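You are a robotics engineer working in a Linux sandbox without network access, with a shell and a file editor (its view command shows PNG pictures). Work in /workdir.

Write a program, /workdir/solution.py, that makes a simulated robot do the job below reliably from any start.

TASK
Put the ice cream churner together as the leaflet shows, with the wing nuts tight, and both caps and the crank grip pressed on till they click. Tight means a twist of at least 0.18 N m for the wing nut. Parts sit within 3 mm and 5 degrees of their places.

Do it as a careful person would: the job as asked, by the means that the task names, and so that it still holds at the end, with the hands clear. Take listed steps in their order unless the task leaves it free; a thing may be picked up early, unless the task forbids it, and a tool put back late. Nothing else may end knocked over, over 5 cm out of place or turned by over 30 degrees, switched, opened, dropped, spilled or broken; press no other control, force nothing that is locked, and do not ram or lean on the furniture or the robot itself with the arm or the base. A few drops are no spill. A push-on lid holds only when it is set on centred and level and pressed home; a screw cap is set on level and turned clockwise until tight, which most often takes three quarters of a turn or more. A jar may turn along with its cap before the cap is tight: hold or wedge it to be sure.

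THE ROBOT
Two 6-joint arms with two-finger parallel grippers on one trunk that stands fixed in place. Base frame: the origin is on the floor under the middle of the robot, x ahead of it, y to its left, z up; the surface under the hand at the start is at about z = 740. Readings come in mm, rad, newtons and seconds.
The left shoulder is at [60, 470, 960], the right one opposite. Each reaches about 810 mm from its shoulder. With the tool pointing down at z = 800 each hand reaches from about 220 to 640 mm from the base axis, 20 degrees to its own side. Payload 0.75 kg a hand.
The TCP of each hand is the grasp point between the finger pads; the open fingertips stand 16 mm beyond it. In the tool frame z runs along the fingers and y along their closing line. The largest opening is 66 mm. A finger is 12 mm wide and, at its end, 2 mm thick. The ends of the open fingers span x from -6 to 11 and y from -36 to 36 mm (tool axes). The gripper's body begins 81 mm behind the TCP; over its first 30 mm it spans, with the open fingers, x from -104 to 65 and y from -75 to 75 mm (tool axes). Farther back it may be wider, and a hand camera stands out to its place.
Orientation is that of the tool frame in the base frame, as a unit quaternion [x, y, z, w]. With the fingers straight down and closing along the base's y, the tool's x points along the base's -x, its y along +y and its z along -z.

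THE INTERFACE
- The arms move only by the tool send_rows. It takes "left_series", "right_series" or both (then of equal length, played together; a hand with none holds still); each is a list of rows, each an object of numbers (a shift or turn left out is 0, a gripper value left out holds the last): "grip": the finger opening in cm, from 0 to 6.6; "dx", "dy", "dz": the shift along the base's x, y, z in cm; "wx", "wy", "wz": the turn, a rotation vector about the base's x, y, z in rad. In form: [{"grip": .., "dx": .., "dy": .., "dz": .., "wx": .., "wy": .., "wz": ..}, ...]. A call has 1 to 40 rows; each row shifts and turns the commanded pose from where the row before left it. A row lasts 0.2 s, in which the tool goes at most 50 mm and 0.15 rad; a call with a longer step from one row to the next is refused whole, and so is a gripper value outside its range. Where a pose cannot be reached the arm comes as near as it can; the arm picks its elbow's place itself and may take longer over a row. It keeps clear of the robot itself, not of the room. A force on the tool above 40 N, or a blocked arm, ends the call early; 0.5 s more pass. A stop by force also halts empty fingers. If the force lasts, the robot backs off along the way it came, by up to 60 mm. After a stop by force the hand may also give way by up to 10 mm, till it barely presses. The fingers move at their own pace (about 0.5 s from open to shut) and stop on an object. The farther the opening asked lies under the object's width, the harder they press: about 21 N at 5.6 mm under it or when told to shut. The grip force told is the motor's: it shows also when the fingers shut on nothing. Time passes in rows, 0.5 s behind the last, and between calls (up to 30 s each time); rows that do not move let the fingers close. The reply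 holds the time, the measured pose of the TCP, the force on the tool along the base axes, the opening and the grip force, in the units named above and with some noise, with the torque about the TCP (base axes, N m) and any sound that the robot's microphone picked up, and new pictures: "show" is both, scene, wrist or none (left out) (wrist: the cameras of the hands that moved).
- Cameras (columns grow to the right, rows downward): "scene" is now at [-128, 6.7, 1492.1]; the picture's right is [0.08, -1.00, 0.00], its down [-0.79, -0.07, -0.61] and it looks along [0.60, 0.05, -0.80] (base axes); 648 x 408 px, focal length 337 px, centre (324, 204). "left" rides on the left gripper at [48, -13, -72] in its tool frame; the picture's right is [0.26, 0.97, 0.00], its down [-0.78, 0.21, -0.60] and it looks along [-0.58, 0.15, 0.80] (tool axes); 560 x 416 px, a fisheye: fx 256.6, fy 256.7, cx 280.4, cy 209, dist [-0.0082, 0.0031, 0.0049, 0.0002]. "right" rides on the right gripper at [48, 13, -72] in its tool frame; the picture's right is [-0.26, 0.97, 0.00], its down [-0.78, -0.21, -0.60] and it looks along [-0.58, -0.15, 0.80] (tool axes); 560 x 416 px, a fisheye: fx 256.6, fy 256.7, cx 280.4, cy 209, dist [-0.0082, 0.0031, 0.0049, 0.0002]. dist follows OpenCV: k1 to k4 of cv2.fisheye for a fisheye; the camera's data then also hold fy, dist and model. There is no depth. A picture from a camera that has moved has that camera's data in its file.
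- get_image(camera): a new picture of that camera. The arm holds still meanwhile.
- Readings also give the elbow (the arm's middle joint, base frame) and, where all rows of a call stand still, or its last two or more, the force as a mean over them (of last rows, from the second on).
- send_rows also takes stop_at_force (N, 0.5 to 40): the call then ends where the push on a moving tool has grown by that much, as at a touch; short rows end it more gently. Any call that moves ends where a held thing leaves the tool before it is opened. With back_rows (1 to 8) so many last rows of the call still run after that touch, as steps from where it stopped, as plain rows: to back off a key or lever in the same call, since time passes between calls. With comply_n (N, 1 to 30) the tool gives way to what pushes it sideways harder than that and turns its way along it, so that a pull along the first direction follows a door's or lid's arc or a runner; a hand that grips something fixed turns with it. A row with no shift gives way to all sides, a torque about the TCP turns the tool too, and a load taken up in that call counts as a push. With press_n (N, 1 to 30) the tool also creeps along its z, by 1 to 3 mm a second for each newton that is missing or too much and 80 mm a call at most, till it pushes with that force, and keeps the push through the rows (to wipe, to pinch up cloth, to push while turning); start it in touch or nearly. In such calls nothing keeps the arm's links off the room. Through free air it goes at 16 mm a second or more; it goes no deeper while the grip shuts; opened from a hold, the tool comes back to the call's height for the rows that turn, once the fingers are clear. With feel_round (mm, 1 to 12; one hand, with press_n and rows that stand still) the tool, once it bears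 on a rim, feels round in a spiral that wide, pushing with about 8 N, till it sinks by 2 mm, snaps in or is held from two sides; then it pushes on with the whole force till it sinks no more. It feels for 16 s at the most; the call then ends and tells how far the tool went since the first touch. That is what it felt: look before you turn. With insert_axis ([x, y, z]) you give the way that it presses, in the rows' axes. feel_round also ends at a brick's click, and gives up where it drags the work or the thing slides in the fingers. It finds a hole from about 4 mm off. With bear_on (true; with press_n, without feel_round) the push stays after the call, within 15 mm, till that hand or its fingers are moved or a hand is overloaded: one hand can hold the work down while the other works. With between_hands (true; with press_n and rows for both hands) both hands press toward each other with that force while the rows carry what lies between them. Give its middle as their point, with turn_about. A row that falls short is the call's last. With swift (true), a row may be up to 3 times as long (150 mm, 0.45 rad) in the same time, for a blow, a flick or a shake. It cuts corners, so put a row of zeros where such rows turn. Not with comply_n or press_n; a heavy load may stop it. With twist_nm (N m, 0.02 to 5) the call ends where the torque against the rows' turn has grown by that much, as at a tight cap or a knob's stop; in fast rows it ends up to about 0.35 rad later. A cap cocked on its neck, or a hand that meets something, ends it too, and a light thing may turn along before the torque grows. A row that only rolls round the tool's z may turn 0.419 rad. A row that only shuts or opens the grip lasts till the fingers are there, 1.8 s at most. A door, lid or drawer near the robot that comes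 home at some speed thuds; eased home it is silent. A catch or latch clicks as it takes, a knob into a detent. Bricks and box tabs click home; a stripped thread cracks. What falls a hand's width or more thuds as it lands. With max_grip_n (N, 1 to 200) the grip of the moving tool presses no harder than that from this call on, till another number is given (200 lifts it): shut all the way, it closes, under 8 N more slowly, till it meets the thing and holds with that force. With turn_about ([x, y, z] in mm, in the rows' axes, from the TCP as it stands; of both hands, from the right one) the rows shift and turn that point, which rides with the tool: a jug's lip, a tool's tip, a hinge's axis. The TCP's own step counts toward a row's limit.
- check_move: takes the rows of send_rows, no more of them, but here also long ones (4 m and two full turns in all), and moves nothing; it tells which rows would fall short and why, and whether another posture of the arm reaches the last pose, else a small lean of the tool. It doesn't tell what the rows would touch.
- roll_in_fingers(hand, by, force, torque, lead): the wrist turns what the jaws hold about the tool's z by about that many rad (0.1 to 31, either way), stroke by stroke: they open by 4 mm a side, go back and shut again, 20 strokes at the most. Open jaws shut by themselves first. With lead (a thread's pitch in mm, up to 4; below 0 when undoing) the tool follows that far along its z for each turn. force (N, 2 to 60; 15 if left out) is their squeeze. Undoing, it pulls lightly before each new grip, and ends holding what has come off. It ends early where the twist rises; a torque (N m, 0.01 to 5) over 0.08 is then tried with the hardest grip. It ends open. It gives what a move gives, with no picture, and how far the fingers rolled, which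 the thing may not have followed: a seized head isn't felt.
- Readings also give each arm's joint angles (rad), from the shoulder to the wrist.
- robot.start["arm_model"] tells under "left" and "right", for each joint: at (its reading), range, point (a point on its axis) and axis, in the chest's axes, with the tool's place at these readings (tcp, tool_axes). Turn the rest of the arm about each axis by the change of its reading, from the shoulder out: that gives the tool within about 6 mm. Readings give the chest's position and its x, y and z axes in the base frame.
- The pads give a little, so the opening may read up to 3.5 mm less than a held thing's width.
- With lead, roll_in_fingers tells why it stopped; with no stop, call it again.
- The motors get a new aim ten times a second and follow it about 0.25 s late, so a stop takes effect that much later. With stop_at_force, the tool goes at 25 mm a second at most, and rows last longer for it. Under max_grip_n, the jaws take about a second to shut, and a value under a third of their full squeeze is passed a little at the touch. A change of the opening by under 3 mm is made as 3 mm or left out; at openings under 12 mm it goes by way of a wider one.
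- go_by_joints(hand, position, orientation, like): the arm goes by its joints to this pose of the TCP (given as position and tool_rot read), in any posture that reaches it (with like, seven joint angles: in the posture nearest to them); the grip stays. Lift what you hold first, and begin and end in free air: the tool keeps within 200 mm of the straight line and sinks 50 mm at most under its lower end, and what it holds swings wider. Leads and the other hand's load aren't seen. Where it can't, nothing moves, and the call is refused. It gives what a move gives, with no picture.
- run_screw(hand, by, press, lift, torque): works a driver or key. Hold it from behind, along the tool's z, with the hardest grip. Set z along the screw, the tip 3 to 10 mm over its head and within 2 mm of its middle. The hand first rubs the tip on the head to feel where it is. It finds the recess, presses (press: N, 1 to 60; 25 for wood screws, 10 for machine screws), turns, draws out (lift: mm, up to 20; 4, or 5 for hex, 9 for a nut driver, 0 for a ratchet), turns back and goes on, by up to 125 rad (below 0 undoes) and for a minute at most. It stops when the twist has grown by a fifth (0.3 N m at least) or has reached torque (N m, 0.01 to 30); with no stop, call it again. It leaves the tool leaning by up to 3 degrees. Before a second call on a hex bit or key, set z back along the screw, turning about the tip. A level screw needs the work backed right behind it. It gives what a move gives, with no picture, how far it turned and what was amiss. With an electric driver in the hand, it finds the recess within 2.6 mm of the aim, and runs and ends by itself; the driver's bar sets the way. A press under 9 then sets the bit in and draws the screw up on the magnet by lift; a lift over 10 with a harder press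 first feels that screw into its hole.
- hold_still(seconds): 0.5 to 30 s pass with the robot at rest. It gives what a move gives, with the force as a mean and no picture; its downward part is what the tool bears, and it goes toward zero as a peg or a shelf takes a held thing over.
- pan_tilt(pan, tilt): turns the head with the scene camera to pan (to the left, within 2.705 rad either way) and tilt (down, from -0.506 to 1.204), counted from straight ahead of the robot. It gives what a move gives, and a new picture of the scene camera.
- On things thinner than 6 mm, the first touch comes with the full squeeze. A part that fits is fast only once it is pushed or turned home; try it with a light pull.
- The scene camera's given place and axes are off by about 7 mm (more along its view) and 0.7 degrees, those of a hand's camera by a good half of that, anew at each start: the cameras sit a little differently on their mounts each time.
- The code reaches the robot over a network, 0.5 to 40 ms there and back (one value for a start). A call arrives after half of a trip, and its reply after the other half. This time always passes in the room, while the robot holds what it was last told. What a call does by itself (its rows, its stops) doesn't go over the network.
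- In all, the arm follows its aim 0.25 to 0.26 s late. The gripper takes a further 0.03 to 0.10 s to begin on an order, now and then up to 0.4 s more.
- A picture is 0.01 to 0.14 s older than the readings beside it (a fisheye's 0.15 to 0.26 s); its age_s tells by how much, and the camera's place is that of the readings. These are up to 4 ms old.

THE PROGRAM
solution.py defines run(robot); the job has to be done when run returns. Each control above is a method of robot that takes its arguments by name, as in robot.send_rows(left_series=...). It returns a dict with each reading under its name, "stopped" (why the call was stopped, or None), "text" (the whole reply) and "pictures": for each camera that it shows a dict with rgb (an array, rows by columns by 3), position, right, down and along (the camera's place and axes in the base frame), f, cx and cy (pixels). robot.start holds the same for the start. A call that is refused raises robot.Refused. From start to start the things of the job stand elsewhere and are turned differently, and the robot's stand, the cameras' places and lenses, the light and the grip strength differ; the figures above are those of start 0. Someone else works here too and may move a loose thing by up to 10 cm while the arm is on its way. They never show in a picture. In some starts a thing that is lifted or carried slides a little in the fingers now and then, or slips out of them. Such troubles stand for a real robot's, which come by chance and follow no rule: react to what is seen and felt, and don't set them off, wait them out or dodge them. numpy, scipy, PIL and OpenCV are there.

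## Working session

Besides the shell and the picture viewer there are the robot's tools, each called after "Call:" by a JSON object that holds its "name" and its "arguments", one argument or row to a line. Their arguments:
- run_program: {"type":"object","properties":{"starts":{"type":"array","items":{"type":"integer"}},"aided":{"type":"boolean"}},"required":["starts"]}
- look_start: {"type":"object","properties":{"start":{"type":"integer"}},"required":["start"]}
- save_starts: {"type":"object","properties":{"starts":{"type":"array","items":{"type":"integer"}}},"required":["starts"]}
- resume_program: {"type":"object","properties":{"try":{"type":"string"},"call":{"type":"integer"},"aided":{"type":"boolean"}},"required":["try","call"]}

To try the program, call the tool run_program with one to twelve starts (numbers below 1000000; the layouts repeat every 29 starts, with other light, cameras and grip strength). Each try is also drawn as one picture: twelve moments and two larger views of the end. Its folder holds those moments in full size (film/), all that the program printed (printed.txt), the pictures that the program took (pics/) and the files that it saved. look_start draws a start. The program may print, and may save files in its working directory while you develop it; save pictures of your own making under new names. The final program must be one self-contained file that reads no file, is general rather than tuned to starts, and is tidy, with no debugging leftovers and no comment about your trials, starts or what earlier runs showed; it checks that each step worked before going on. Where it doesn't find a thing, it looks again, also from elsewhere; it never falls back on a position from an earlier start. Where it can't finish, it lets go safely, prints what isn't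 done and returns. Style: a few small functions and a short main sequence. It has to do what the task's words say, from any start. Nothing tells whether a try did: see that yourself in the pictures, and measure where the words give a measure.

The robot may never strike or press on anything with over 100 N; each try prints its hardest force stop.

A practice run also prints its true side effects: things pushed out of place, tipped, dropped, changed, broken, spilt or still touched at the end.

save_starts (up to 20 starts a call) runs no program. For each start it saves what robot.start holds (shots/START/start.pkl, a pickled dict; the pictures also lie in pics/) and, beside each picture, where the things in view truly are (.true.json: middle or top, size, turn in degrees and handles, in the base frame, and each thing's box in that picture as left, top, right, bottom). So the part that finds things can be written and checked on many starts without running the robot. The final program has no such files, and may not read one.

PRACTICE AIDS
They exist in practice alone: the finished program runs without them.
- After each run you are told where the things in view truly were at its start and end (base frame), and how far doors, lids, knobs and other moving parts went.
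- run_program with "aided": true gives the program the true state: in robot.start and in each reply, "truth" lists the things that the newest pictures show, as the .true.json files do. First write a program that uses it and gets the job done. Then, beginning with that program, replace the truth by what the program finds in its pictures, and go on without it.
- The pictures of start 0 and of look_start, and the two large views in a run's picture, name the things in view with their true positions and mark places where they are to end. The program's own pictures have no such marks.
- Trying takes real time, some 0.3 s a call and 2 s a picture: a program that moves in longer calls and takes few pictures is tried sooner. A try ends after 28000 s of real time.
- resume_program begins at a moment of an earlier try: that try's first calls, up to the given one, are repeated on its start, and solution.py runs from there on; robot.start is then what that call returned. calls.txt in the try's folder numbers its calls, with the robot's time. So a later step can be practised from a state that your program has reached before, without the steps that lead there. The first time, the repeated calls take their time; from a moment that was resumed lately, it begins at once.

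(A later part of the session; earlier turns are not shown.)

```bash
cd /workdir && cat src/plan.py; cat src/parts.py
```

```text
from things import *
from arm import *


# ---------------------------------------------------------------- room to move

def skin(x0, x1, y0, y1, z0, z1):
    axes = [np.linspace(a, b, int((b - a) / 17) + 2) for a, b in ((x0, x1), (y0, y1), (z0, z1))]
    points = np.stack(np.meshgrid(*axes), -1).reshape(-1, 3)
    return points[((points == (x0, y0, z0)) | (points == (x1, y1, z1))).any(1)]


BODY = np.r_[skin(-28, 28, -76, 76, -125, -78), skin(-108, -45, -28, 28, -150, -85),
             skin(30, 66, -30, 30, -110, -70), skin(-40, 40, -40, 40, -280, -150)]
DECK = (180, 850)  # how far ahead and how high up the hands keep off the robot's own deck
FINGER = np.r_[Shape(Hull(WEDGE), spacing=5).points, WEDGE, KNUCKLE]


def finger_points(opening):
    finger = FINGER + Y * np.reshape(opening, (-1, 1, 1)) / 2
    return np.concatenate([finger, finger * (1, -1, 1)], 1)


def carried(poses, points):
    return np.float32(points) @ np.float32(poses[..., :3, :3]).swapaxes(-1, -2) + np.float32(poses[..., None, :3, 3])


def raised(poses, height):
    return frame(Z * height) @ poses


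class Relief:
    """How high things stand all over the table."""

    CELL = 1.5

    def __init__(self, table, things):
        leaflet = cv2.dilate(np.minimum(np.cumsum(table.leaflet, 0) * CELL * 1.8, 265), np.ones((3, 3)))
        fixed = np.where(GROUND[..., 0] < DECK[0], DECK[1], TABLE + leaflet)
        self.heights = cv2.resize(np.float32(fixed), None, fx=CELL / self.CELL, fy=CELL / self.CELL)
        for thing in things:
            points = apply(thing.pose, np.r_[thing.shape.points, thing.shape.filling])
            np.maximum.at(self.heights.ravel(), self.cells(points), np.float32(points[:, 2]))
        self.widened = {}

    def cells(self, points):
        rows, columns = (np.clip((points[..., i] - GROUND[0, 0, i]) / self.CELL + 0.5, 0, size - 1).astype(np.int32)
                         for i, size in enumerate(self.heights.shape))
        return rows * self.heights.shape[1] + columns

    def room(self, points, margin):
        """How far the lowest of the points is above everything within the margin around it."""
        if margin not in self.widened:
            disc = cv2.getStructuringElement(cv2.MORPH_ELLIPSE, (round(margin / self.CELL) * 2 + 1,) * 2)
            self.widened[margin] = cv2.dilate(self.heights, disc)
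        return (points[..., 2] - self.widened[margin].take(self.cells(points))).min(-1)

    def crowding(self, tools, openings, roomy=5):
        """The cost of having the hand at these poses: infinite where it would touch something."""
        body, fingers = carried(tools, BODY), carried(tools, finger_points(openings))
        fits = (self.room(body, 10) > 3) & (self.room(fingers, 1.5) > -0.5)
        return np.where(fits, 0.4 * (self.room(body, 20) < 10) + 0.6 * (self.room(fingers, roomy) < -0.5), np.inf)


def strain(arm, tools, rise):
    """The cost of the postures for these tool poses: infinite if the arm cannot also rise from there."""
    spare = np.minimum(leeway(arm.angles(tools)), leeway(arm.angles(raised(tools, rise))))
    tilt = np.arccos(np.clip(-tools[..., 2, 2], -1, 1))
    return np.where((spare > 0.04) & (tilt < 1.25), tilt ** 2 + 0.08 / np.maximum(spare, 0.04), np.inf)


# ---------------------------------------------------------------- grasps

AROUND = np.radians(np.arange(0, 360, 10))
RISES = {"tub": 90, "pack": 120, "can": 135, "dasher": 140, "lid": 90}


Pinch = namedtuple("Pinch", "frame width cost askew", defaults=(0.0, (0, 0, 0)))


def pinches(kind):
    """Where a thing may be pinched (y is the closing line), and how far askew the fingers may come at it."""
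    def across(point, bearing):
        return frame(point, Z * (bearing - np.pi / 2))

    def around(height, width):
        return [Pinch(across(Z * height, bearing), width) for bearing in AROUND[:18]]

    def wall(radius, height, width):
        return [Pinch(across((*polar(radius, bearing), height), bearing), width) for bearing in AROUND]

    def end_to_end(height, length):
        return [Pinch(frame((0, 2 * up, height), X * up * np.pi / 2), length, 3, (lean, 0, askew))
                for up in (1, -1) for lean in (0, -0.12, 0.12) for askew in (0, -0.25, 0.25)]

    slants = np.arange(-2, 3) * 0.3
    return {
        "tub": wall(74, 70, 9) + [Pinch(across((x, 0, 77), np.pi / 2), 22, 1) for x in (92, -92)],
        "can": wall(41.5, 103, 2), "dasher": around(130, 10), "lid": around(19, 25.4),
        "pack": [Pinch(across((*polar(56.5, along), 86 - 8 * abs(lean)), along), 21, 4 * abs(along), (lean, 0, askew))
                 for along in (0, -0.25, 0.25) for lean in slants for askew in slants],
        "bridge": [Pinch(across(point, bearing), width, cost, (0, 0, askew)) for askew in (0, -0.25, 0.25)
                   for point, bearing, width, cost in (((0, -27, 7), 0, 30, 0), ((25, 0, 7), np.pi / 2, 34, 1),
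                                                       ((-25, 0, 7), np.pi / 2, 34, 1))],
        "large gear": around(15, 21), "small gear": around(15, 19), "grip": around(26, 19) + end_to_end(22.5, 45),
        "black cap": around(9.5, 17.6), "white cap": around(9.5, 15),
        "nut": [Pinch(across(Z * 15, 0), 34), Pinch(across(Z * 7.5, np.pi / 2), 14), *end_to_end(5.6, 11.2)]}[kind]


class Grasps:
    """All the ways to hold a kind of thing: the tool's pose in its frame, before and after the fingers square it."""

    def __init__(self, kind):
        self.kind = kind
        tilts = np.radians(np.arange(-180, 180, 5 if kind in ("nut", "bridge") else 10))
        turns = [turned(Y, tilt) @ flip @ frame(-PINCH) for flip in quarters(2) for tilt in tilts]
        rows = [(p.frame @ frame(turn=p.askew) @ turn, p.frame @ turn, p.width, p.cost, norm(p.askew))
                for p in pinches(kind) for turn in turns]
        self.poses, self.squared, self.widths, costs, askew = map(np.array, zip(*rows))
        self.costs, self.openings = costs + 7 * askew, np.minimum(self.widths + 12 + 30 * askew, OPEN)
        self.askew, by_the_hub = askew, (self.squared[:, 2, 2] < -0.999) & (self.widths < 15)
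        if kind == "nut":  # the wings' tips lie so low that only nearly upright fingers are sure to catch them
            self.costs += 6 * (1.69 - np.arccos(-self.squared[:, 2, 2].clip(-1, 1))) ** 2 * (self.widths > 30)
        self.final = np.where(by_the_hub | (kind != "nut"), 0, np.inf)

    def own_costs(self, table, pose, holds):
        """What each grasp costs with only the thing itself and the table top in the way."""
        pose = frame((400, 0, pose[2, 3]), pose[:3, :3])
        tools, costs = pose @ holds, np.full(len(holds), np.inf)
        down = (tools[:, 2, 2] < -0.3) & (abs((pose @ self.squared)[:, 2, 1]) < 0.4)
        costs[down] = Relief(table, [Thing(self.kind, pose)]).crowding(tools[down], self.openings[down], 3)
        return costs + self.costs

    def efforts(self, arms, poses, holds, own, relief=None):
        """The cost of each grasp by each arm, for the thing at each of the poses."""
        tools = poses[:, None] @ holds[np.isfinite(own)]
        costs = np.full((len(poses), len(arms), len(own)), np.inf)
        costs[..., np.isfinite(own)] = np.stack([strain(a, tools, RISES.get(self.kind, 70)) for a in arms], 1)
        costs += own
        for chunk in np.array_split(np.argwhere(np.isfinite(costs)), 1 + costs.size // 6000) if relief else ():
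            pose, _, grasp = chunk.T
            costs[tuple(chunk.T)] += relief.crowding(poses[pose] @ holds[grasp], self.openings[grasp])
        return costs


grasps_for = cache(Grasps)


# ---------------------------------------------------------------- routes

REGRASP = 4.0
Route = namedtuple("Route", "cost arm grasp places costs")


def free_spots(table, thing, others, stance, count=350):
    """Poses on the table, in the given stance, where there is room for the thing, with their costs."""
    free = np.uint8(table.vacant).copy()
    for other in others:
        outline = cv2.convexHull(np.float32(apply(other.pose, other.shape.points)[:, 1::-1] - GROUND[0, 0, ::-1]))
        cv2.fillConvexPoly(free, np.int32(outline / CELL), 0)
    space = cv2.distanceTransform(free, cv2.DIST_L2, 5) * CELL
    tries = np.random.default_rng(0).uniform((250, -1, 0), (660, 1, 2 * np.pi), (3000, 3))
    tries[:, 1] *= 200 + 380 * tries[:, 1] ** 4
    middle = frame(apply(stance, thing.shape.middle) * (-1, -1, 0)) @ stance
    spots = np.array([upright(*spot, 0) @ middle for spot in tries])
    room = on_plan(space, carried(spots, thing.shape.filling[:80])).min(1)
    spots, room = spots[room > 22][:count], room[room > 22][:count]
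    return spots, np.maximum(55 - room, 0) / 20


def pick_costs(arms, table, thing, relief):
    """What it costs each arm to pick a thing up by each grasp."""
    thing.square_up()
    grasps = grasps_for(thing.kind)
    own = grasps.own_costs(table, thing.pose, grasps.poses)
    return grasps.efforts(arms, thing.pose[None], grasps.poses, own, relief)[0]


def route(arms, table, thing, others, goals, reserved=()):
    """The best way to take a thing toward one of its goals, setting it down on the way if need be."""
    grasps, relief = grasps_for(thing.kind), Relief(table, others)
    picks, standing = pick_costs(arms, table, thing, relief), grasps.own_costs(table, upright(0, 0), grasps.squared)
    puts = grasps.efforts(arms, goals, grasps.squared, standing + grasps.final, relief).min(0, initial=np.inf)
    relief, places, costs = Relief(table, [*others, *reserved]), [goals], [np.zeros(len(goals))]
    totals, stances = picks + puts, [upright(0, 0)]
    if lean_of(thing.pose) > 0.7:
        stances += [upright(0, 0, z=TABLE + 7.4 * np.sin(abs(lean))) @ turned(X, lean)
                    for lean in (-0.33, 0.33, -0.48, 0.48) if thing.kind == "nut"]
        stances += [thing.pose if lean_of(thing.pose) < 2.4 else upright(0, 0, z=TABLE + thing.radius) @ LYING]
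    puts = np.minimum(puts, 6 * REGRASP)
    for stance in stances:
        spots, fees = free_spots(table, thing, [*others, *reserved], stance)
        fees += REGRASP + 3 * min(lean_of(stance), 1)
        onward = 6 * REGRASP
        if totals.min() > picks.min() + fees.min(initial=np.inf):
            own = grasps.own_costs(table, stance, grasps.squared)
            own[(picks.min(0) > picks.min() + 5) & (grasps.costs > 1.5)] = np.inf
            there = grasps.efforts(arms, spots, grasps.squared, own, relief)
            for _ in range(2):
                onward = (there + puts).min((1, 2))
                detours = (there + (fees + onward)[:, None, None]).min(0)
                puts = np.minimum(puts, detours)
            totals = np.minimum(totals, picks + detours)
        places.append(spots)
        costs.append(fees + onward)
    arm, grasp = np.unravel_index(totals.argmin(), totals.shape)
    costs[0] += grasps.final[grasp]
    return Route(totals.min(), arms[arm], grasp, np.concatenate(places), np.concatenate(costs))


def best_place(arm, thing, hold, opening, relief, way):
    """The index of the place on a route that suits the way the thing is now held, or None."""
    tools = way.places @ hold
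    costs = way.costs + strain(arm, tools, RISES.get(thing.kind, 70))
    costs[np.isfinite(costs)] += relief.crowding(tools[np.isfinite(costs)], opening)
    return costs.argmin() if np.isfinite(costs.min()) else None


def distance_to(starts, ends, points):
    """How near each stretch on the table comes to the points."""
    along, offsets = (ends - starts)[:, None], points[:, :2] - starts[:, None]
    shares = np.clip((offsets * along).sum(2) / np.maximum((along * along).sum(2), 1), 0, 1)
    return np.linalg.norm(offsets - shares[..., None] * along, axis=2).min(1)


def churner_at(site):
    """The room that the churner takes up there, whichever way round its bridge goes."""
    return [Thing("tub", site)] + [Thing("bridge", raised(site, POST_TOP) @ turn) for turn in quarters(2)]


def work_site(arms, table, tub, others, inertia=3):
    """Where the tub should stand for both arms to work on it, and the things that are in its way there."""
    here = np.r_[tub.pose[:2, 3], yaw_of(tub.pose)]
    sites = lattice((280, -150, here[2] - 1.5), (480, 200, here[2] - 1), 10).reshape(-1, 3)
    sites = np.r_[[here], np.concatenate([sites + Z * turn for turn in np.arange(0, 3.1, 0.15)])]
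    shoulders = np.array([shoulder(side)[:2] for side in SIDES])[:, None]
    studs = np.array([np.linalg.norm(sites[:, :2] + polar(post, sites[:, 2]) - shoulders, axis=2)
                      for post in (POST, -POST)])
    middle = np.linalg.norm(sites[:, :2] - shoulders, axis=2)
    costs = (np.maximum(studs.min(1).max(0) - 510, 0) / 15) ** 2 + (np.maximum(middle - 520, 0) ** 2).sum(0) / 45 ** 2
    nut_side = int(sum(t.middle[1] for t in others if t.kind == "nut") < 0)
    costs += np.clip(studs[:, nut_side].max(0) - 515, 0, 25) / 2
    costs += 100 * (on_plan(cv2.distanceTransform(table.open, cv2.DIST_L2, 5), sites[None])[0] * CELL < 85)
    costs[1:] += inertia + np.linalg.norm(sites[1:] - here, axis=1) / 150 + abs(sites[1:, 2] - here[2])
    starts = np.broadcast_to(here[:2], (len(sites), 2))
    blocks = np.array([distance_to(starts, sites[:, :2], apply(t.pose, t.shape.filling[:40])) < 112 for t in others])
    blocks[:, 0] = False

    def effort(thing, around):
        return pick_costs(arms, table, thing, Relief(table, around)).min()

    fees = [100 if t.kind in ("rest", "bridge") else 2.5 + 8 * (effort(t, [tub]) > 3) for t in others]
    checked = set()
    while (best := (costs + fees @ blocks).argmin()) not in checked:
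        checked.add(best)
        site, alike = upright(*sites[best]), np.linalg.norm((sites - sites[best]) * (1, 1, 60), axis=1) < 16
        for i, thing in enumerate(others):
            if thing.kind != "rest" and norm(thing.middle[:2] - site[:2, 3]) < 200 and not blocks[i, best]:
                blocks[i, alike] |= effort(thing, churner_at(site)) > max(effort(thing, []) + 1.5, 3)
    return upright(*sites[best]), [t for t, block in zip(others, blocks[:, best]) if block]


# ---------------------------------------------------------------- a pack that has fallen over

STUB, STAGES = np.array([56.4, 0, 97.9]), np.linspace(0, 1, 8)
CORNERS = np.array([(6.8, 0, 14.7), (-1.3, 0, 14.5)])  # where the fingertips' two corners pinch


def raisings(pack):
    """The ways to raise a lying pack by the stub on its top: its poses and the tool's, stage by stage, and fees."""
    along, up = pack.pose[:3, 2], np.pi * (pack.pose[2, 0] > 0)
    hinge, poses = np.cross(along, Z), []
    for ahead, aside, stage in product((-70, -30, 20, 80, 140), (0, -50, 50), STAGES):
        pose = turned(hinge, stage * np.pi / 2) @ pack.pose
        shift = apply(pack.pose, STUB) + (ahead * along + aside * hinge) * stage - apply(pose, STUB)
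        poses.append(frame((*shift[:2], TABLE - apply(pose, pack.shape.points)[:, 2].min())) @ pose)
    styles = np.array(list(product((0, -0.3, 0.3, -0.6, 0.6), (0.85, 1.1, 1.35), (0.05, 0.3, 0.8), (0, 1))))
    holds = [[frame(STUB, Z * (up + sway)) @ turned(Y, np.pi - lean) @ frame(turn=Z * np.pi * flip)
              @ frame(-CORNERS[int(flip)]) for lean in np.linspace(first - 0.15 * flip, last, len(STAGES))]
             for sway, first, last, flip in styles]
    poses = np.reshape(poses, (-1, len(STAGES), 4, 4))
    return poses, poses[:, None] @ np.array(holds), abs(styles) @ (2, 0.6, -1.5, 0) + 1


def path_costs(arms, paths, relief, opening):
    """What it costs each arm to take the tool along each of the paths."""
    costs = np.stack([strain(arm, paths, 40).mean(-1) for arm in arms], -1)
    costs[np.stack([abs(np.diff(arm.angles(paths)[..., 5])).max(-1) > 1 for arm in arms], -1)] = np.inf
    ways = np.argwhere(np.isfinite(costs).any(-1))
    for chunk in np.array_split(ways, 1 + len(ways) // 300):
        crowding = relief.crowding(paths[tuple(chunk.T)].reshape(-1, 4, 4), opening)
        costs[tuple(chunk.T)] += crowding.reshape(len(chunk), len(STAGES)).mean(1)[:, None]
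    return costs


def sweep_costs(table, pack, stages, relief):
    """What it costs to take a pack through each row of poses."""
    points = carried(stages[:, 1:], pack.shape.points[::9])
    clear = (relief.room(points, 3).min(1) > -1) & (on_plan(table.vacant, points[:, -1]).min(1) > 0.5)
    length = np.linalg.norm(points[:, -1] - points[:, 0], axis=2).mean(1)
    return np.where(clear, length / 150 + 2 * (relief.room(points, 18) < -1).mean(1), np.inf)


def best_raising(arms, table, pack, relief):
    """The cost of the best way to raise a lying pack, the arm for it and the index of the way."""
    poses, tools, fees = raisings(pack)
    costs = path_costs(arms, tools, relief, 24) + (sweep_costs(table, pack, poses, relief)[:, None] + fees)[..., None]
    *way, arm = np.unravel_index(costs.argmin(), costs.shape)
    return costs.min(), arms[arm], tuple(way)


def shoves(pack):
    """The ways to push a lying pack round by a corner: its poses and the tool's, stage by stage."""
    middle, along, poses, paths = np.r_[pack.middle[:2], TABLE + 9], pack.pose[:3, 2] * (1, 1, 0), [], []
    tools = np.array([tool_pose(0 * Z, heading, tilt, roll) @ frame(-PINCH)
                      for heading in AROUND[::3] for tilt in (0, 0.3, 0.6, 0.9) for roll in (0, np.pi)])
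    for end, side, angle in product((1, -1), (1, -1), (0.5, 1.0)):
        hub, corner = middle - end * 40 * along, middle + end * 34 * along + side * 47 * np.cross(Z, along)
        moves = np.array([frame(hub, Z * -end * side * angle * stage) @ frame(-hub) for stage in STAGES])
        tips = [corner + side * 16 * np.cross(Z, along)] + [apply(move, corner) for move in moves[1:]]
        poses.append(moves @ pack.pose)
        paths.append(np.array([frame(tip) for tip in tips]) @ tools[:, None])
    return np.array(poses), np.array(paths)


def best_shove(arms, table, pack, relief):
    """The cost of the best push toward where a lying pack can be raised, the arm for it and the index of the way."""
    def onward(pose):
        far = min(norm(apply(pose, Z * 130)[:2] - shoulder(arm.side)[:2]) for arm in arms)
        return min(best_raising(arms, table, Thing("pack", pose), relief)[0], 6) + max(far - 480, 0) / 20

    poses, paths = shoves(pack)
    costs = path_costs(arms, paths, relief, 0) + sweep_costs(table, pack, poses, relief)[:, None, None]
    costs += np.array([onward(pose) for pose in poses[:, -1]])[:, None, None]
    costs += Relief(table, [pack]).crowding(paths[:, :, 0].reshape(-1, 4, 4), 0).reshape(len(paths), -1, 1)
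    *way, arm = np.unravel_index(costs.argmin(), costs.shape)
    return costs.min(), arms[arm], tuple(way)
from shapes import *


# ---------------------------------------------------------------- the parts (mm, each standing as it is fitted)

POST, POST_TOP, TUB_FLOOR = 90.0, 150.0, 11.7
AXLE, CRANK = np.array([0, -55.4]), np.array([29.0, 0])


def pin(radius, low, high, at=(0, 0), taper=4.0):
    return spun((0, low), (radius, low), (radius, high - taper), (0.45 * radius, high), (0, high), at=at)


def teeth(count, tip, root, phase=0.0):
    flank = [(root, 2.1), ((root + tip) / 2, 1.8), (tip, 0.8)]
    corners = [(r, -w) for r, w in flank] + flank[::-1]
    return [polar(r, phase + 2 * np.pi * k / count + w / r) for k in range(count) for r, w in corners]


def square(half):
    return [(half, half), (-half, half), (-half, -half), (half, -half)]


def quarters(count=4):
    return [turned(Z, 2 * np.pi * k / count) for k in range(count)]


ARC = np.radians(np.linspace(-39.5, 39.5, 13))
WING = [(6.9, 2.6), (13, 6), (17, 16.2), (14.9, 20), (9.8, 19), (5.8, 11.8)]
SHAPES = {
    "tub": Shape(
        spun((0, 0), (78, 0), (78, 13), (78.6, 13), (78.6, 23), (78, 23), (78, 64.5), (78.6, 64.5), (78.6, 74.5),
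             (78, 74.5), (78, 89.5), (69.7, 89.5), (69.7, TUB_FLOOR), (0, TUB_FLOOR)),
        spun((43, TUB_FLOOR), (45, TUB_FLOOR), (45, 18), (43, 18)),
        *[box(51, 69.7, -1.8, 1.8, TUB_FLOOR, 68.5, turn) for turn in quarters()],
        *[box(78, 100, -11, 11, 49, 85.5, turn) for turn in quarters(2)],
        *[rod(7, 85.5, POST_TOP, (x, 0)) for x in (POST, -POST)],
        *[pin(2.9, POST_TOP, 166, (x, 0), 2.5) for x in (POST, -POST)], spacing=2.5),
    "pack": Shape(Solid(np.r_[polar(67, ARC), polar(46, ARC[::-1])], (0, 96)), rod(5, 96, 99, (56.4, 0)), spacing=2),
    "can": Shape(spun((0, 0), (42, 0), (42, 115), (41, 115), (41, 1.5), (0, 1.5)), spacing=2),
    "dasher": Shape(
        rod(5, 0, 141), Solid(square(3), (141, 159)), pin(2.4, 159, 172, taper=2.3),
        *[box(29.5, 38, -1.5, 1.5, 0, 88.2, turn) for turn in quarters()],
        *[box(5, 29.5, -1.5, 1.5, low, high, turn) for turn in quarters()
          for low, high in ((0, 6.7), (39.7, 48), (81.3, 88.2))]),
    "lid": Shape(spun((5.4, 0), (40, 0), (40, 6), (44, 6), (44, 10), (12.7, 10), (12.7, 26), (5.4, 26))),
    "bridge": Shape(
        Solid([(-103, 17), (-103, -17), (-15, -17), (-15, -69.5), (15, -69.5), (15, -17), (103, -17), (103, 17)],
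              (0, 8)),
        rod(8, 8, 9, AXLE), pin(4, 9, 38, AXLE), mark(circle(5.4), 8),
        *[mark(circle(3.4, at=(x, 0)), 8) for x in (POST, -POST)], spacing=1.2),
    "large gear": Shape(Solid(teeth(32, 42, 36.9, np.pi / 32), (0, 8)), rod(10.5, 8, 20), mark(circle(4.2), 20),
                        pin(2.9, 8, 28, CRANK), spacing=1.2),
    "small gear": Shape(Solid(teeth(12, 17, 12), (0, 8)), rod(9.5, 8, 20), mark(square(3.2), 20), spacing=0.8),
    "nut": Shape(spun((3.2, 0), (7.4, 0), (6.1, 11.2), (3.2, 11.2)),
                 *[Solid(WING, (-1.6, 1.6), turn @ turned(X, np.pi / 2)) for turn in quarters(2)], spacing=0.7),
    "grip": Shape(spun((3, 0), (9.5, 0), (9.5, 43), (7.5, 45), (0, 45), (0, 20), (3, 20)), spacing=1),
    "black cap": Shape(rod(8.8, 0, 16, tip=2), spacing=0.8),
    "white cap": Shape(rod(7.5, 0, 16, tip=2), spacing=0.8),
    "rest": Shape(*[box(48.7, 61, -30, 30, 0, 12.5, turn) for turn in quarters(2)], box(-49, 49, -8.4, 8.4, 0, 3)),
}
```

```bash
cd /workdir && sed -n 85,104p runs/059_start55/printed.txt; echo; sed -n 111,176p runs/059_start58/printed.txt; echo; sed -n 55,135p runs/059_start53/printed.txt; cat slips.py; cat src/arm.py
```

```text
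  see 174 pack 0.67 [-0.76 -0.28  0.92 -0.08  0.02 -0.35]
STATE 174 real 580 s cpu 79 s rss 367
carry 174 pack left 10.2 [675.17 408.57 789.5 ]
  see 178 pack 0.69 [ 1.33  0.04 -1.09  0.02  0.11 -1.44]
  shut 21.6 21 [ 0.52 -0.42  0.61] 33.0
  hold 186 0.65 [ 23.18  -6.91  21.13  -5.3  -18.85  -0.21] 21.6
  hold 189 0.68 [-0.08 -0.18 -0.   -0.12  0.01 -0.06] 21.6
  see 196 pack 0.67 [ 3.52  1.14 -0.68  0.    0.01  0.1 ]
STATE 196 real 631 s cpu 81 s rss 391
carry 196 pack right 1.92 [321.4  158.26 788.81]
  see 201 pack 0.51 [-0.58  3.53 -0.14 -0.03  0.01  0.89]
  shut 21.8 21 [ 0.18 -0.21  1.05] 33.0
Trying again: stopped in row 5 (right hand): the held thing left the tool; the commanded pose is now the measured one. @ 207
  churner 0.49 [-0.13  1.46  0.37  0.02  0.01 -0.1 ] 1
stock [('pack', 0.13), ('large gear', 0.67), ('lid', 0.59), ('bridge', 0.66), ('can', 0.5), ('dasher', 0.53), ('small gear', 0.04), ('rest', 0.66), ('grip', 0.64), ('white cap', 0.57), ('black cap', 0.65), ('nut', 0.59), ('nut', 0.67)]
  found pack 0.56 [340.09  89.36 755.94] 1.57
  found small gear 0.63 [ 263.41 -203.53  750.  ] 0.0
STATE 249 real 783 s cpu 110 s rss 391
carry 249 pack left inf [340.09  89.36 755.94]
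raising inf (np.int64(0), np.int64(0)) left

  see 261 pack 0.73 [-0.31 -1.74  1.12 -0.05 -0.    0.31]
STATE 261 real 830 s cpu 136 s rss 426
carry 261 pack left 16.04 [777.52 463.56 789.5 ]
  see 264 pack 0.6 [-0.8   1.99 -0.23  0.04 -0.02  3.2 ]
  shut 21.3 21 [0.48 0.15 0.17] 33.0
  hold 272 0.57 [ 30.59  39.6   36.78  12.16 -34.03  23.35] 21.3
  hold 275 0.52 [ 0.03  0.05  0.09  0.14 -0.1   0.06] 21.3
  see 283 pack 0.55 [-0.09 -0.03  0.23  0.07  0.14  0.11]
STATE 283 real 875 s cpu 139 s rss 426
carry 283 pack right 1.12 [430.05  88.8  789.59]
  see 288 pack 0.52 [ 0.31  0.31 -0.11 -0.01 -0.06 -0.38]
  shut 21.6 21 [1.14 1.59 2.69] 33.5
  hold 299 0.53 [ 0.32  0.51  0.98  0.57  0.43 -0.4 ] 21.6
Trying again: stopped in row 15 (right hand): the held thing left the tool; the commanded pose is now the measured one. @ 300
  churner 0.52 [-0.28  0.92  0.21 -0.01 -0.01  0.34] 1
stock [('pack', 0.11), ('large gear', 0.52), ('lid', 0.54), ('bridge', 0.69), ('can', 0.41), ('small gear', 0.63), ('rest', 0.73), ('grip', 0.67), ('white cap', 0.59), ('black cap', 0.63), ('nut', 0.49), ('dasher', 0.52), ('nut', 0.63)]
  found pack 0.54 [548.46 132.51 756.32] 1.56
STATE 341 real 1024 s cpu 159 s rss 426
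carry 341 pack left inf [548.46 132.51 756.32]
raising 2.74 (np.int64(0), np.int64(70)) left
  see 344 pack 0.76 [ 0.82  0.41 -0.01 -0.31 -0.08 -0.59]
  stub 353 0.0 [ 0.46  1.16 -1.77] 25.5
Trying again: the fingers missed the pack's stub. @ 353
STATE 356 real 1058 s cpu 160 s rss 426
carry 356 pack left inf [549.39 132.72 756.28]
raising 2.75 (np.int64(0), np.int64(70)) left
  see 359 pack 0.8 [-6.69 -2.72  0.03 -0.13  0.01 -0.61]
  stub 368 0.0 [ 0.65  0.01 -3.76] 25.5
Trying again: the fingers missed the pack's stub. @ 368
STATE 371 real 1077 s cpu 160 s rss 426
carry 371 pack left inf [542.9  129.63 756.26]
raising 2.75 (np.int64(0), np.int64(70)) left
  see 374 pack 0.81 [-5.49 -3.79 -0.43 -0.49 -0.17 -2.8 ]
  stub 380 8.7 [-2.27  0.04 -2.91] 32.9
  raised 381 8.7 [ 1.91 -4.    7.64 -0.26 -0.37 -0.01]
  see 388 pack 0.17 [-0.82  3.17  0.51 -0.01 -0.03  8.04]
  see 388 pack 0.18 [ 26.99 -11.5    0.52   0.01  -0.03 -10.05]
Trying again: the pack did not stand up. @ 388
  churner 0.49 [-0.13  0.16  0.35  0.01 -0.    0.05] 1
stock [('large gear', 0.52), ('lid', 0.55), ('bridge', 0.71), ('can', 0.48), ('small gear', 0.6), ('rest', 0.7), ('grip', 0.6), ('white cap', 0.59), ('black cap', 0.59), ('nut', 0.43), ('dasher', 0.48), ('nut', 0.6)]
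  found pack 0.51 [525.6  131.01 756.32] 1.58
  found nut 0.44 [ 476.87 -475.61  746.19] 1.69
STATE 425 real 1237 s cpu 205 s rss 426
carry 425 pack left inf [525.6  131.01 756.32]
raising 2.81 (np.int64(0), np.int64(70)) left
  see 428 pack 0.79 [ 2.47 -2.02 -1.6  -2.65 -0.75 -0.41]
  stub 435 0.0 [-0.85  0.59 -2.82] 25.3
Trying again: the fingers missed the pack's stub. @ 435
STATE 438 real 1277 s cpu 206 s rss 426
carry 438 pack left inf [527.49 130.98 754.87]
raising 2.88 (np.int64(0), np.int64(70)) left
  see 441 pack 0.83 [-11.73  10.47  -0.03  -0.11  -0.03 -11.96]
Trying again: the pack lies otherwise than thought. @ 441
STATE 441 real 1282 s cpu 207 s rss 426
carry 441 pack left inf [517.08 131.2  754.85]
raising inf (np.int64(0), np.int64(0)) left
shove inf (np.int64(0), np.int64(0)) left
carry 441 large gear left 30.15 [591.1  19.7 754. ]
  see 444 large gear 0.74 [ 0.15 -0.9   0.31 -0.    0.04  0.05]
  shut 19.6 21 [0.1  0.11 1.11] 32.8
  hold 453 0.74 [ 0.4  -0.19 -0.12  0.01  0.04  0.48] 19.6
  hold 456 0.73 [ 0.05  0.03 -0.03  0.09  0.04 -0.36] 19.6
  see 466 large gear 0.73 [ 0.08 -0.18  1.09 -0.04 -0.04 -0.1 ]
STATE 466 real 1342 s cpu 211 s rss 426
carry 466 pack left inf [517.08 131.2  754.85]
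raising inf (np.int64(0), np.int64(0)) left

  sink 61.0 [-1.01 -0.6  60.38 -0.24  0.12 -0.11] [-2.0, 5.3, -4.2]
  sink 48.0 [-1.04 -3.9  57.17 -0.78 -0.44 -0.22] [-0.7, -0.6, 5.6]
  sink 61.0 [-3.11 -1.5  60.09 -0.23  0.04 -0.26] [-1.0, 0.6, -2.1]
  sink 48.0 [-1.98 -3.39 57.3  -0.77 -0.25 -0.29] [-1.6, 2.3, 4.2]
  sink 61.0 [-3.29 -2.1  60.42 -0.38  0.14 -0.33] [-0.2, -0.4, -0.9]
  sink 48.0 [-1.72 -4.08 57.18 -0.85 -0.21 -0.12] [1.4, -2.4, 6.5]
  sink 61.0 [-3.23 -3.73 57.83 -0.26  0.06 -0.45] [2.7, -7.3, -3.2]
  sink 48.0 [-3.92 -4.94 56.4  -0.82 -0.01 -0.3 ] [-0.3, -1.7, 4.5]
  sink 61.0 [-3.57 -3.01 60.34 -0.15 -0.08 -0.26] [-0.2, -0.6, -3.4]
  sink 48.0 [-3.78 -4.59 56.35 -0.72 -0.21 -0.28] [-2.8, 3.6, 5.0]
  sink 61.0 [-2.32 -1.67 60.84 -0.02  0.22 -0.41] [-4.1, 8.7, -3.5]
  sink 48.0 [-3.19 -4.16 55.07 -0.59 -0.12 -0.11] [-2.0, 4.5, 2.7]
  sink 61.0 [-4.65 -2.54 60.63 -0.18  0.04 -0.51] [-4.4, 6.5, -5.1]
  sink 48.0 [-3.67 -4.64 55.26 -0.47 -0.15 -0.55] [-3.3, 5.6, 1.0]
Trying again: the pack does not go in. @ 172
STATE 181 real 630 s cpu 96 s rss 397
carry 181 pack left 0.25 [445.56 647.94 789.5 ]
  see 184 pack 0.67 [-1.42 -6.54 -1.08 -0.03  0.16  0.83]
  shut 21.4 21 [0.73 0.63 1.48] 29.1
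  hold 191 0.67 [-1.05  0.11  0.14  0.28  0.53  0.16] 21.4
  hold 194 0.68 [-0.08  0.09  0.33 -0.05  0.11 -0.02] 21.4
  hold 196 0.73 [ 0.25  0.04  0.02  0.04 -0.16 -0.  ] 21.4
  churner 0.51 [ 0.02 -0.33  0.02  0.01  0.    1.25] 1
  see 196 tub 0.51 [ 0.08 -0.    0.51 -0.03  0.02  0.54]
  hold 200 0.73 [-0.06 -0.02 -0.02 -0.01  0.04  0.02] 21.4
  over 82 [ 0.3   0.06 80.23  0.07  0.06  0.18]
  sink 69.0 [-0.61  0.73 68.7  -0.02  0.11  0.12] [-1.0, 2.0, -2.3]
  sink 61.0 [-0.27 -0.2  57.87  0.05  0.04  0.08] [4.7, -9.5, 1.3]
  sink 48.0 [-5.17 -4.71 55.85 -0.69 -0.1  -0.3 ] [-0.5, -1.6, 6.0]
  sink 61.0 [-3.63 -2.48 61.65 -0.25  0.08 -0.57] [0.2, -1.1, -2.5]
  sink 48.0 [-5.6  -4.01 54.42 -0.47 -0.09 -0.57] [-3.1, 2.3, 1.4]
  sink 61.0 [-6.67 -3.12 58.17 -0.09  0.15 -0.7 ] [-3.1, 4.6, -4.5]
  sink 48.0 [-5.89 -4.15 54.93 -0.43  0.09 -0.57] [-3.2, 6.7, 2.3]
  sink 61.0 [-4.93 -4.51 61.08 -0.46  0.03 -0.49] [1.6, -5.7, -0.3]
  sink 48.0 [-5.57 -4.34 54.92 -0.59  0.03 -0.49] [-4.3, 7.7, 1.1]
  sink 61.0 [-4.98 -5.01 57.5  -0.3   0.06 -0.71] [1.5, -5.2, -2.9]
  sink 48.0 [-4.51 -5.18 54.54 -0.58 -0.17 -0.32] [1.3, -6.1, 7.0]
  sink 61.0 [-6.64 -2.91 56.   -0.05  0.38 -0.5 ] [0.7, -3.0, -3.2]
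  sink 48.0 [-5.42 -3.57 54.69 -0.53 -0.03 -0.43] [-4.1, 6.1, 1.5]
  sink 61.0 [-4.43 -1.46 59.61  0.02  0.03 -0.63] [-3.9, 5.5, -3.6]
  sink 48.0 [-3.76 -3.   54.07 -0.44 -0.08 -0.08] [-5.4, 9.4, -0.3]
  sink 61.0 [-3.64 -3.   60.42 -0.2   0.06 -0.31] [2.4, -7.0, -0.2]
  sink 48.0 [-3.91 -2.82 54.66 -0.42 -0.03 -0.17] [-2.0, 1.1, 4.9]
Trying again: the pack does not go in. @ 217
STATE 226 real 741 s cpu 100 s rss 397
carry 226 pack left 0.25 [445.48 639.56 789.5 ]
  see 229 pack 0.68 [ 0.09 -3.56 -1.18 -0.03  0.17 -5.43]
  shut 21.4 21 [ 0.19  0.35 -0.05] 29.0
  hold 236 0.61 [ 0.46  1.   -0.15  0.56  0.28  0.18] 21.4
  hold 239 0.65 [ 0.12  0.06  0.38 -0.04 -0.1  -0.1 ] 21.4
  hold 241 0.72 [ 0.43  0.02  0.2  -0.04 -0.19  0.1 ] 21.4
  churner 0.5 [-0.3   0.27 -0.02  0.    0.01 -0.86] 1
  see 241 tub 0.5 [ 0.01  0.43  0.63 -0.02  0.    0.37]
  hold 247 0.75 [-0.11 -0.03 -0.02  0.01 -0.04 -0.12] 21.4
  over 82 [-1.53  2.68 77.23  0.67  0.42 -0.03]
  hold 249 0.74 [ 0.02  0.   -0.01 -0.    0.    0.01] 21.4
  over 82 [-0.48  0.09 81.42  0.1  -0.14 -0.12]
  sink 69.0 [-0.65 -3.75 71.75 -0.53 -0.05 -0.03] [0.9, -2.4, -0.2]
  sink 61.0 [-1.57 -1.92 59.62 -0.04  0.08 -0.07] [0.0, -2.1, -3.0]
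  sink 48.0 [-0.54 -5.   57.9  -0.91 -0.29 -0.09] [-2.6, 5.2, 2.6]
  sink 61.0 [ 1.14 -2.95 63.56 -0.52 -0.12  0.1 ] [2.2, -5.2, -1.0]
  sink 48.0 [-0.03 -3.98 57.44 -0.74 -0.42 -0.17] [-1.8, 4.1, 3.1]
  sink 61.0 [-2.64 -2.54 61.56 -0.28  0.06 -0.2 ] [1.2, -3.6, -2.0]
  sink 48.0 [-1.76 -4.36 57.42 -0.82 -0.24 -0.23] [-2.7, 6.0, 2.4]
  sink 61.0 [-0.71 -4.92 63.94 -0.59 -0.16 -0.1 ] [0.9, -2.8, -1.6]
  sink 48.0 [-1.13 -4.26 57.39 -0.82 -0.23 -0.09] [-4.0, 7.0, -0.4]
  sink 61.0 [-1.54 -3.3  58.81 -0.31  0.03 -0.29] [3.2, -6.3, -2.8]
  sink 48.0 [-0.43 -4.35 56.86 -0.78 -0.27 -0.31] [-1.7, 3.6, 0.8]
  sink 61.0 [-0.61 -4.36 62.78 -0.54 -0.16 -0.11] [4.1, -5.8, 0.0]
  sink 48.0 [-1.04 -5.22 57.19 -0.82 -0.18 -0.13] [-2.8, 2.7, 2.3]
  sink 61.0 [-0.7  -2.27 64.03 -0.41 -0.01 -0.28] [-2.2, 3.6, -2.4]
  sink 48.0 [ 0.83 -4.69 56.65 -0.9  -0.47  0.21] [2.8, -7.9, 6.6]
  sink 61.0 [-2.78 -2.05 64.64 -0.24  0.09  0.07] [-4.0, 9.1, -2.5]
  sink 48.0 [-1.9  -4.66 56.67 -0.79 -0.25 -0.27] [2.3, -5.9, 5.0]
Trying again: the pack does not go in. @ 266
STATE 278 real 852 s cpu 104 s rss 397
carry 278 pack left 0.25 [448.05 632.1  789.5 ]
  see 281 pack 0.69 [ 1.16 -2.06 -1.14 -0.    0.14 -0.37]
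  shut 21.4 21 [-0.18  1.03  1.28] 28.7
  hold 288 0.65 [-0.32  0.83 -0.4   0.49  0.26  0.13] 21.4
  hold 291 0.68 [ 0.04  0.04  0.4  -0.04 -0.07 -0.15] 21.4
from devlib import *
from job import *
import glob
for p in sorted(glob.glob('runs/0[3-9]*_start*/sends.pkl')):
    run=p.split('/')[1]
    if int(run[:3])<int(sys.argv[1]): continue
    R=records(run+'/sends'); 
    for i,d in enumerate(R):
        if d['stopped'] and 'left the tool' in d['stopped']:
            j=i-1
            while j>0 and R[j]['held']: j-=1
            z0=forward(R[j]['side'],R[j]['q'])[:3,3]; T=forward(d['side'],d['q']); end=forward(d['side'],d['aims'][-1])
            print(run,d['n'],R[i-1]['held'] or '?','calls since grasp',i-j,'moved',T[:3,3]-z0,'goal',end[:3,3]-z0,'tilt %.0f'%np.degrees(np.arccos(-T[2,2])),'rows',len(d['aims']),'dt %.1f'%(d['t']-R[j]['t']),d['stopped'][:60],'|',d['text'].partition('heard:')[2][:20])
from fit import *
from hand import *


# ---------------------------------------------------------------- one arm

STICKING = np.array([4.4, 11, 8, 3.5, 1.5, 6.5]) * 1e-3
STIFFNESS = np.array([70, 250, 230, 45, 70, 30]) * 1e3
OPEN = 66.0


class Trouble(Exception):
    """A step did not go as planned, and has to be begun anew."""


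class Lost(Trouble):
    """Something may no longer be where it was thought to be."""


def read_joints(reply, side):
    """The joint angles, sharpened with the finer reading of the tool's place."""
    q = np.array(reply[side + "_joint angles"])[[0, 1, 3, 4, 5, 6]]
    q = q * np.where([1, 0, 0, 1, 0, 1], -SIDES[side], 1)
    tool = frame(reply[side + "_position"], Rotation.from_quat(reply[side + "_tool_rot"]).as_matrix())
    weights = np.repeat([20, 1700], 3)
    system = np.r_[jacobian(side, q) * weights[:, None], np.eye(6) * 1500]
    return q + np.linalg.lstsq(system, np.r_[gap(forward(side, q), tool) * weights, np.zeros(6)], rcond=None)[0]


def eased(count):
    return (1 - np.cos(np.arange(1, count + 1) * np.pi / count)) / 2


class Arm:
    """Moves one arm by its true tool pose, making up for its joints' offsets, sag and friction."""

    def __init__(self, robot, side):
        self.robot, self.side = robot, side
        self.mount, self.trim = camera_mount(side), np.zeros(6)
        self.held = self.hold = self.pressed = None
        self.correct(np.zeros(12))
        self.note(robot.start)
        self.resync()

    def correct(self, errors):
        """Takes on the offsets of the six joints and the step by which the arm's base is off."""
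        self.errors, self.offsets = errors, errors[:6]
        self.base = nudged(frame(shoulder(self.side)), errors[6:]) @ frame(-shoulder(self.side))

    def note(self, reply):
        self.reply, self.q, self.opening = reply, read_joints(reply, self.side), reply[self.side + "_opening"]
        self.stopped = reply.get("stopped") or ("out of reach" if "out of reach" in reply["text"] else None)
        if self.pressed and any(sound in reply["text"].partition("heard:")[2] for sound in ("snap", "click")):
            self.pressed.seated = self.pressed.tight = True
        if self.stopped:
            self.aim, self.synced = self.q, False
            self.held = None if "left the tool" in self.stopped else self.held

    def resync(self):
        """Makes the commanded pose a known one again."""
        self.aim, self.synced = self.q + self.sag(self.q), True
        tool = forward(self.side, self.aim)
        with suppress(self.robot.Refused):
            self.note(self.robot.go_by_joints(hand=self.side, position=list(tool[:3, 3]),
                                              orientation=list(Rotation.from_matrix(tool[:3, :3]).as_quat())))

    def pose(self, q):
        return self.base @ forward(self.side, q + self.offsets)

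    def angles(self, tools):
        return backward(self.side, inv(self.base) @ tools) - self.offsets

    @property
    def tool(self):
        return self.pose(self.q)

    def sag(self, q):
        reach = UPPER[2] * np.sin(q[1]) + UPPER[0] * np.cos(q[1])
        return self.trim - np.array([0, 10 + reach / 20, 10, 0, 3, 0]) * 1e-3

    def send(self, aims, grip=None, **options):
        rows = []
        for start, end in zip([self.aim, *aims], aims):
            pace = np.linalg.norm((jacobian(self.side, (start + end) / 2) @ (end - start)).reshape(2, 3), axis=1)
            count = int((pace / (40, 0.13 if (end - start)[:5].any() else 0.41)).max()) + 1
            poses = [forward(self.side, q) for q in np.linspace(start, end, count + 1)]
            rows += [dict(zip(("dx", "dy", "dz", "wx", "wy", "wz"), gap(a, b) * np.repeat([0.1, 1], 3)))
                     for a, b in zip(poses, poses[1:])]
        if grip is not None:
            rows[0] = {**rows[0], "grip": np.clip(grip, 0, OPEN) / 10}
        self.aim = aims[-1]
        for start in range(0, len(rows), 40):
            self.note(self.robot.send_rows(**{self.side + "_series": rows[start:start + 40]}, **options))
            if self.stopped and "torque grew" not in self.stopped:
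                raise Lost(self.stopped)

    def follow(self, path, **options):
        """Goes through the postures, leading each joint by its friction, and ends with the joints slack."""
        aims, at, way = [], self.q, np.zeros(6)
        for q in path:
            moves = abs(q - at) > 3e-3
            way, at = np.where(moves, np.sign(q - at), way), np.where(moves, q, at)
            aims.append(q + self.sag(q) + way * STICKING)
        self.send(aims + [aims[-1], path[-1] + self.sag(path[-1])], **options)

    def alight(self, tool, within=0.8, tries=4, side=Z):
        """Comes exactly to a tool pose from one side: every joint arrives moving, so that its friction is known."""
        goal = self.angles(tool)
        moves = jacobian(self.side, goal + self.offsets)[:3]
        rise = np.array([5, 0, -8, 0, 0, 6]) * 1e-3
        rise[[1, 3, 4]] = np.linalg.solve(moves[:, [1, 3, 4]], 8 * side - moves @ rise)
        lead = np.sign(rise) * STICKING
        for _ in range(tries):
            end = goal + self.sag(goal) - lead
            self.send([end + (rise + 2 * lead) * share for share in (1.3, 1.3, 0.9, 0.6, 0.35, 0.2, 0.1, 0)])
            miss = gap(self.tool, tool)
            if miss[2] < -4 and self.reply[self.side + "_wrist_force"][2] > 15:
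                raise Lost("the hand is held up")
            self.trim += np.clip(goal - self.q, -0.015, 0.015) * 0.5
            if norm(miss[:3] - 0.6 * side * (miss[:3] @ side)) < within:
                return

    def glide(self, *goals):
        """Goes by the joints from posture to posture."""
        if not self.synced:
            self.resync()
        path = []
        for start, goal in zip((self.q, *goals), goals):
            poses = [forward(self.side, q) for q in np.linspace(start, goal, 9)]
            steps = np.array([gap(a, b) for a, b in zip(poses, poses[1:])]).reshape(8, 2, 3)
            count = int((np.linalg.norm(steps, axis=2) * 8 / (24, 0.075)).max()) + 2
            path += [start + (goal - start) * share for share in eased(count)]
        self.follow(path)

    def slide(self, tool, pace=12.0, **options):
        """Goes straight to a tool pose, by about pace mm a row."""
        start = self.tool
        step = gap(start, tool)
        count = int(max(norm(step[:3]) / pace, norm(step[3:]) / 0.06)) + 1
        self.follow([self.angles(nudged(start, step * share)) for share in eased(count)], **options)

    def trail(self, tools):
        """Goes slowly through evenly spaced tool poses."""
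        steps = np.array([gap(a, b) for a, b in zip(tools, tools[1:])] + [np.zeros(6)])
        count = int((np.linalg.norm(steps.reshape(-1, 2, 3), axis=2).sum(0) / (9, 0.06)).max()) + 2
        places = eased(count) * (len(tools) - 1)
        self.follow([self.angles(nudged(tools[int(at)], steps[int(at)] * (at % 1))) for at in places])

    def press(self, tool, force, rock=0):
        """Pushes straight down at a tool pose, rocks to and fro under that load if asked, then eases off."""
        q = self.angles(tool)
        loads = np.outer((0.15, 0.3, 0.45, 0.6, 0.75, 0.9, 1, 1, 1, 1, 1, 0.7, 0.4, 0.15), -force * Z)
        sways = level(polar(rock * np.tile((0.5, 1, 1), 8), np.repeat(np.arange(8) * 2.75, 3)), -force)
        loads = np.insert(loads, 9, sways[:None if rock else 0], 0)
        self.send(list(q + self.sag(q) + loads @ jacobian(self.side, q + self.offsets)[:3] / STIFFNESS))

    def roll(self, angle, pivot, pace=0.125, **options):
        """Turns the last joint, while the first and the fifth keep a point of the upright tool in its place."""
        aims = self.aim + np.outer(np.linspace(0, angle, int(abs(angle) / pace) + 2), np.eye(6)[5])
        drift = np.array([apply(forward(self.side, q), pivot)[:2] for q in aims])
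        aims[:, [0, 4]] -= (drift - drift[0]) @ np.linalg.inv(jacobian(self.side, self.aim)[:2, [0, 4]]).T
        self.send(list(aims[1:]), **options)

    def grip(self, opening, force=200):
        self.send([self.aim] * 2, grip=opening, max_grip_n=force)

    def look(self):
        self.send([self.aim], show="wrist")
        view = View(self.reply["pictures"][self.side], self.tool @ self.mount)
        mask_fingers(view, self.mount, self.opening)
        view.arm, view.q, view.tool = self, self.q, self.tool
        return view

    def over(self, heading, radius, height, tilt=0.0, roll=0.0, aside=0.0):
        """The posture that holds the tool so far out from the shoulder; headings count away from the middle."""
        s = SIDES[self.side]
        at = (*(shoulder(self.side)[:2] + polar(radius, heading * s)), height)
        return self.angles(tool_pose(at, (heading + aside) * s, tilt, roll * s))

    def home(self):
        return self.over(0.3, 260, 1080)
```

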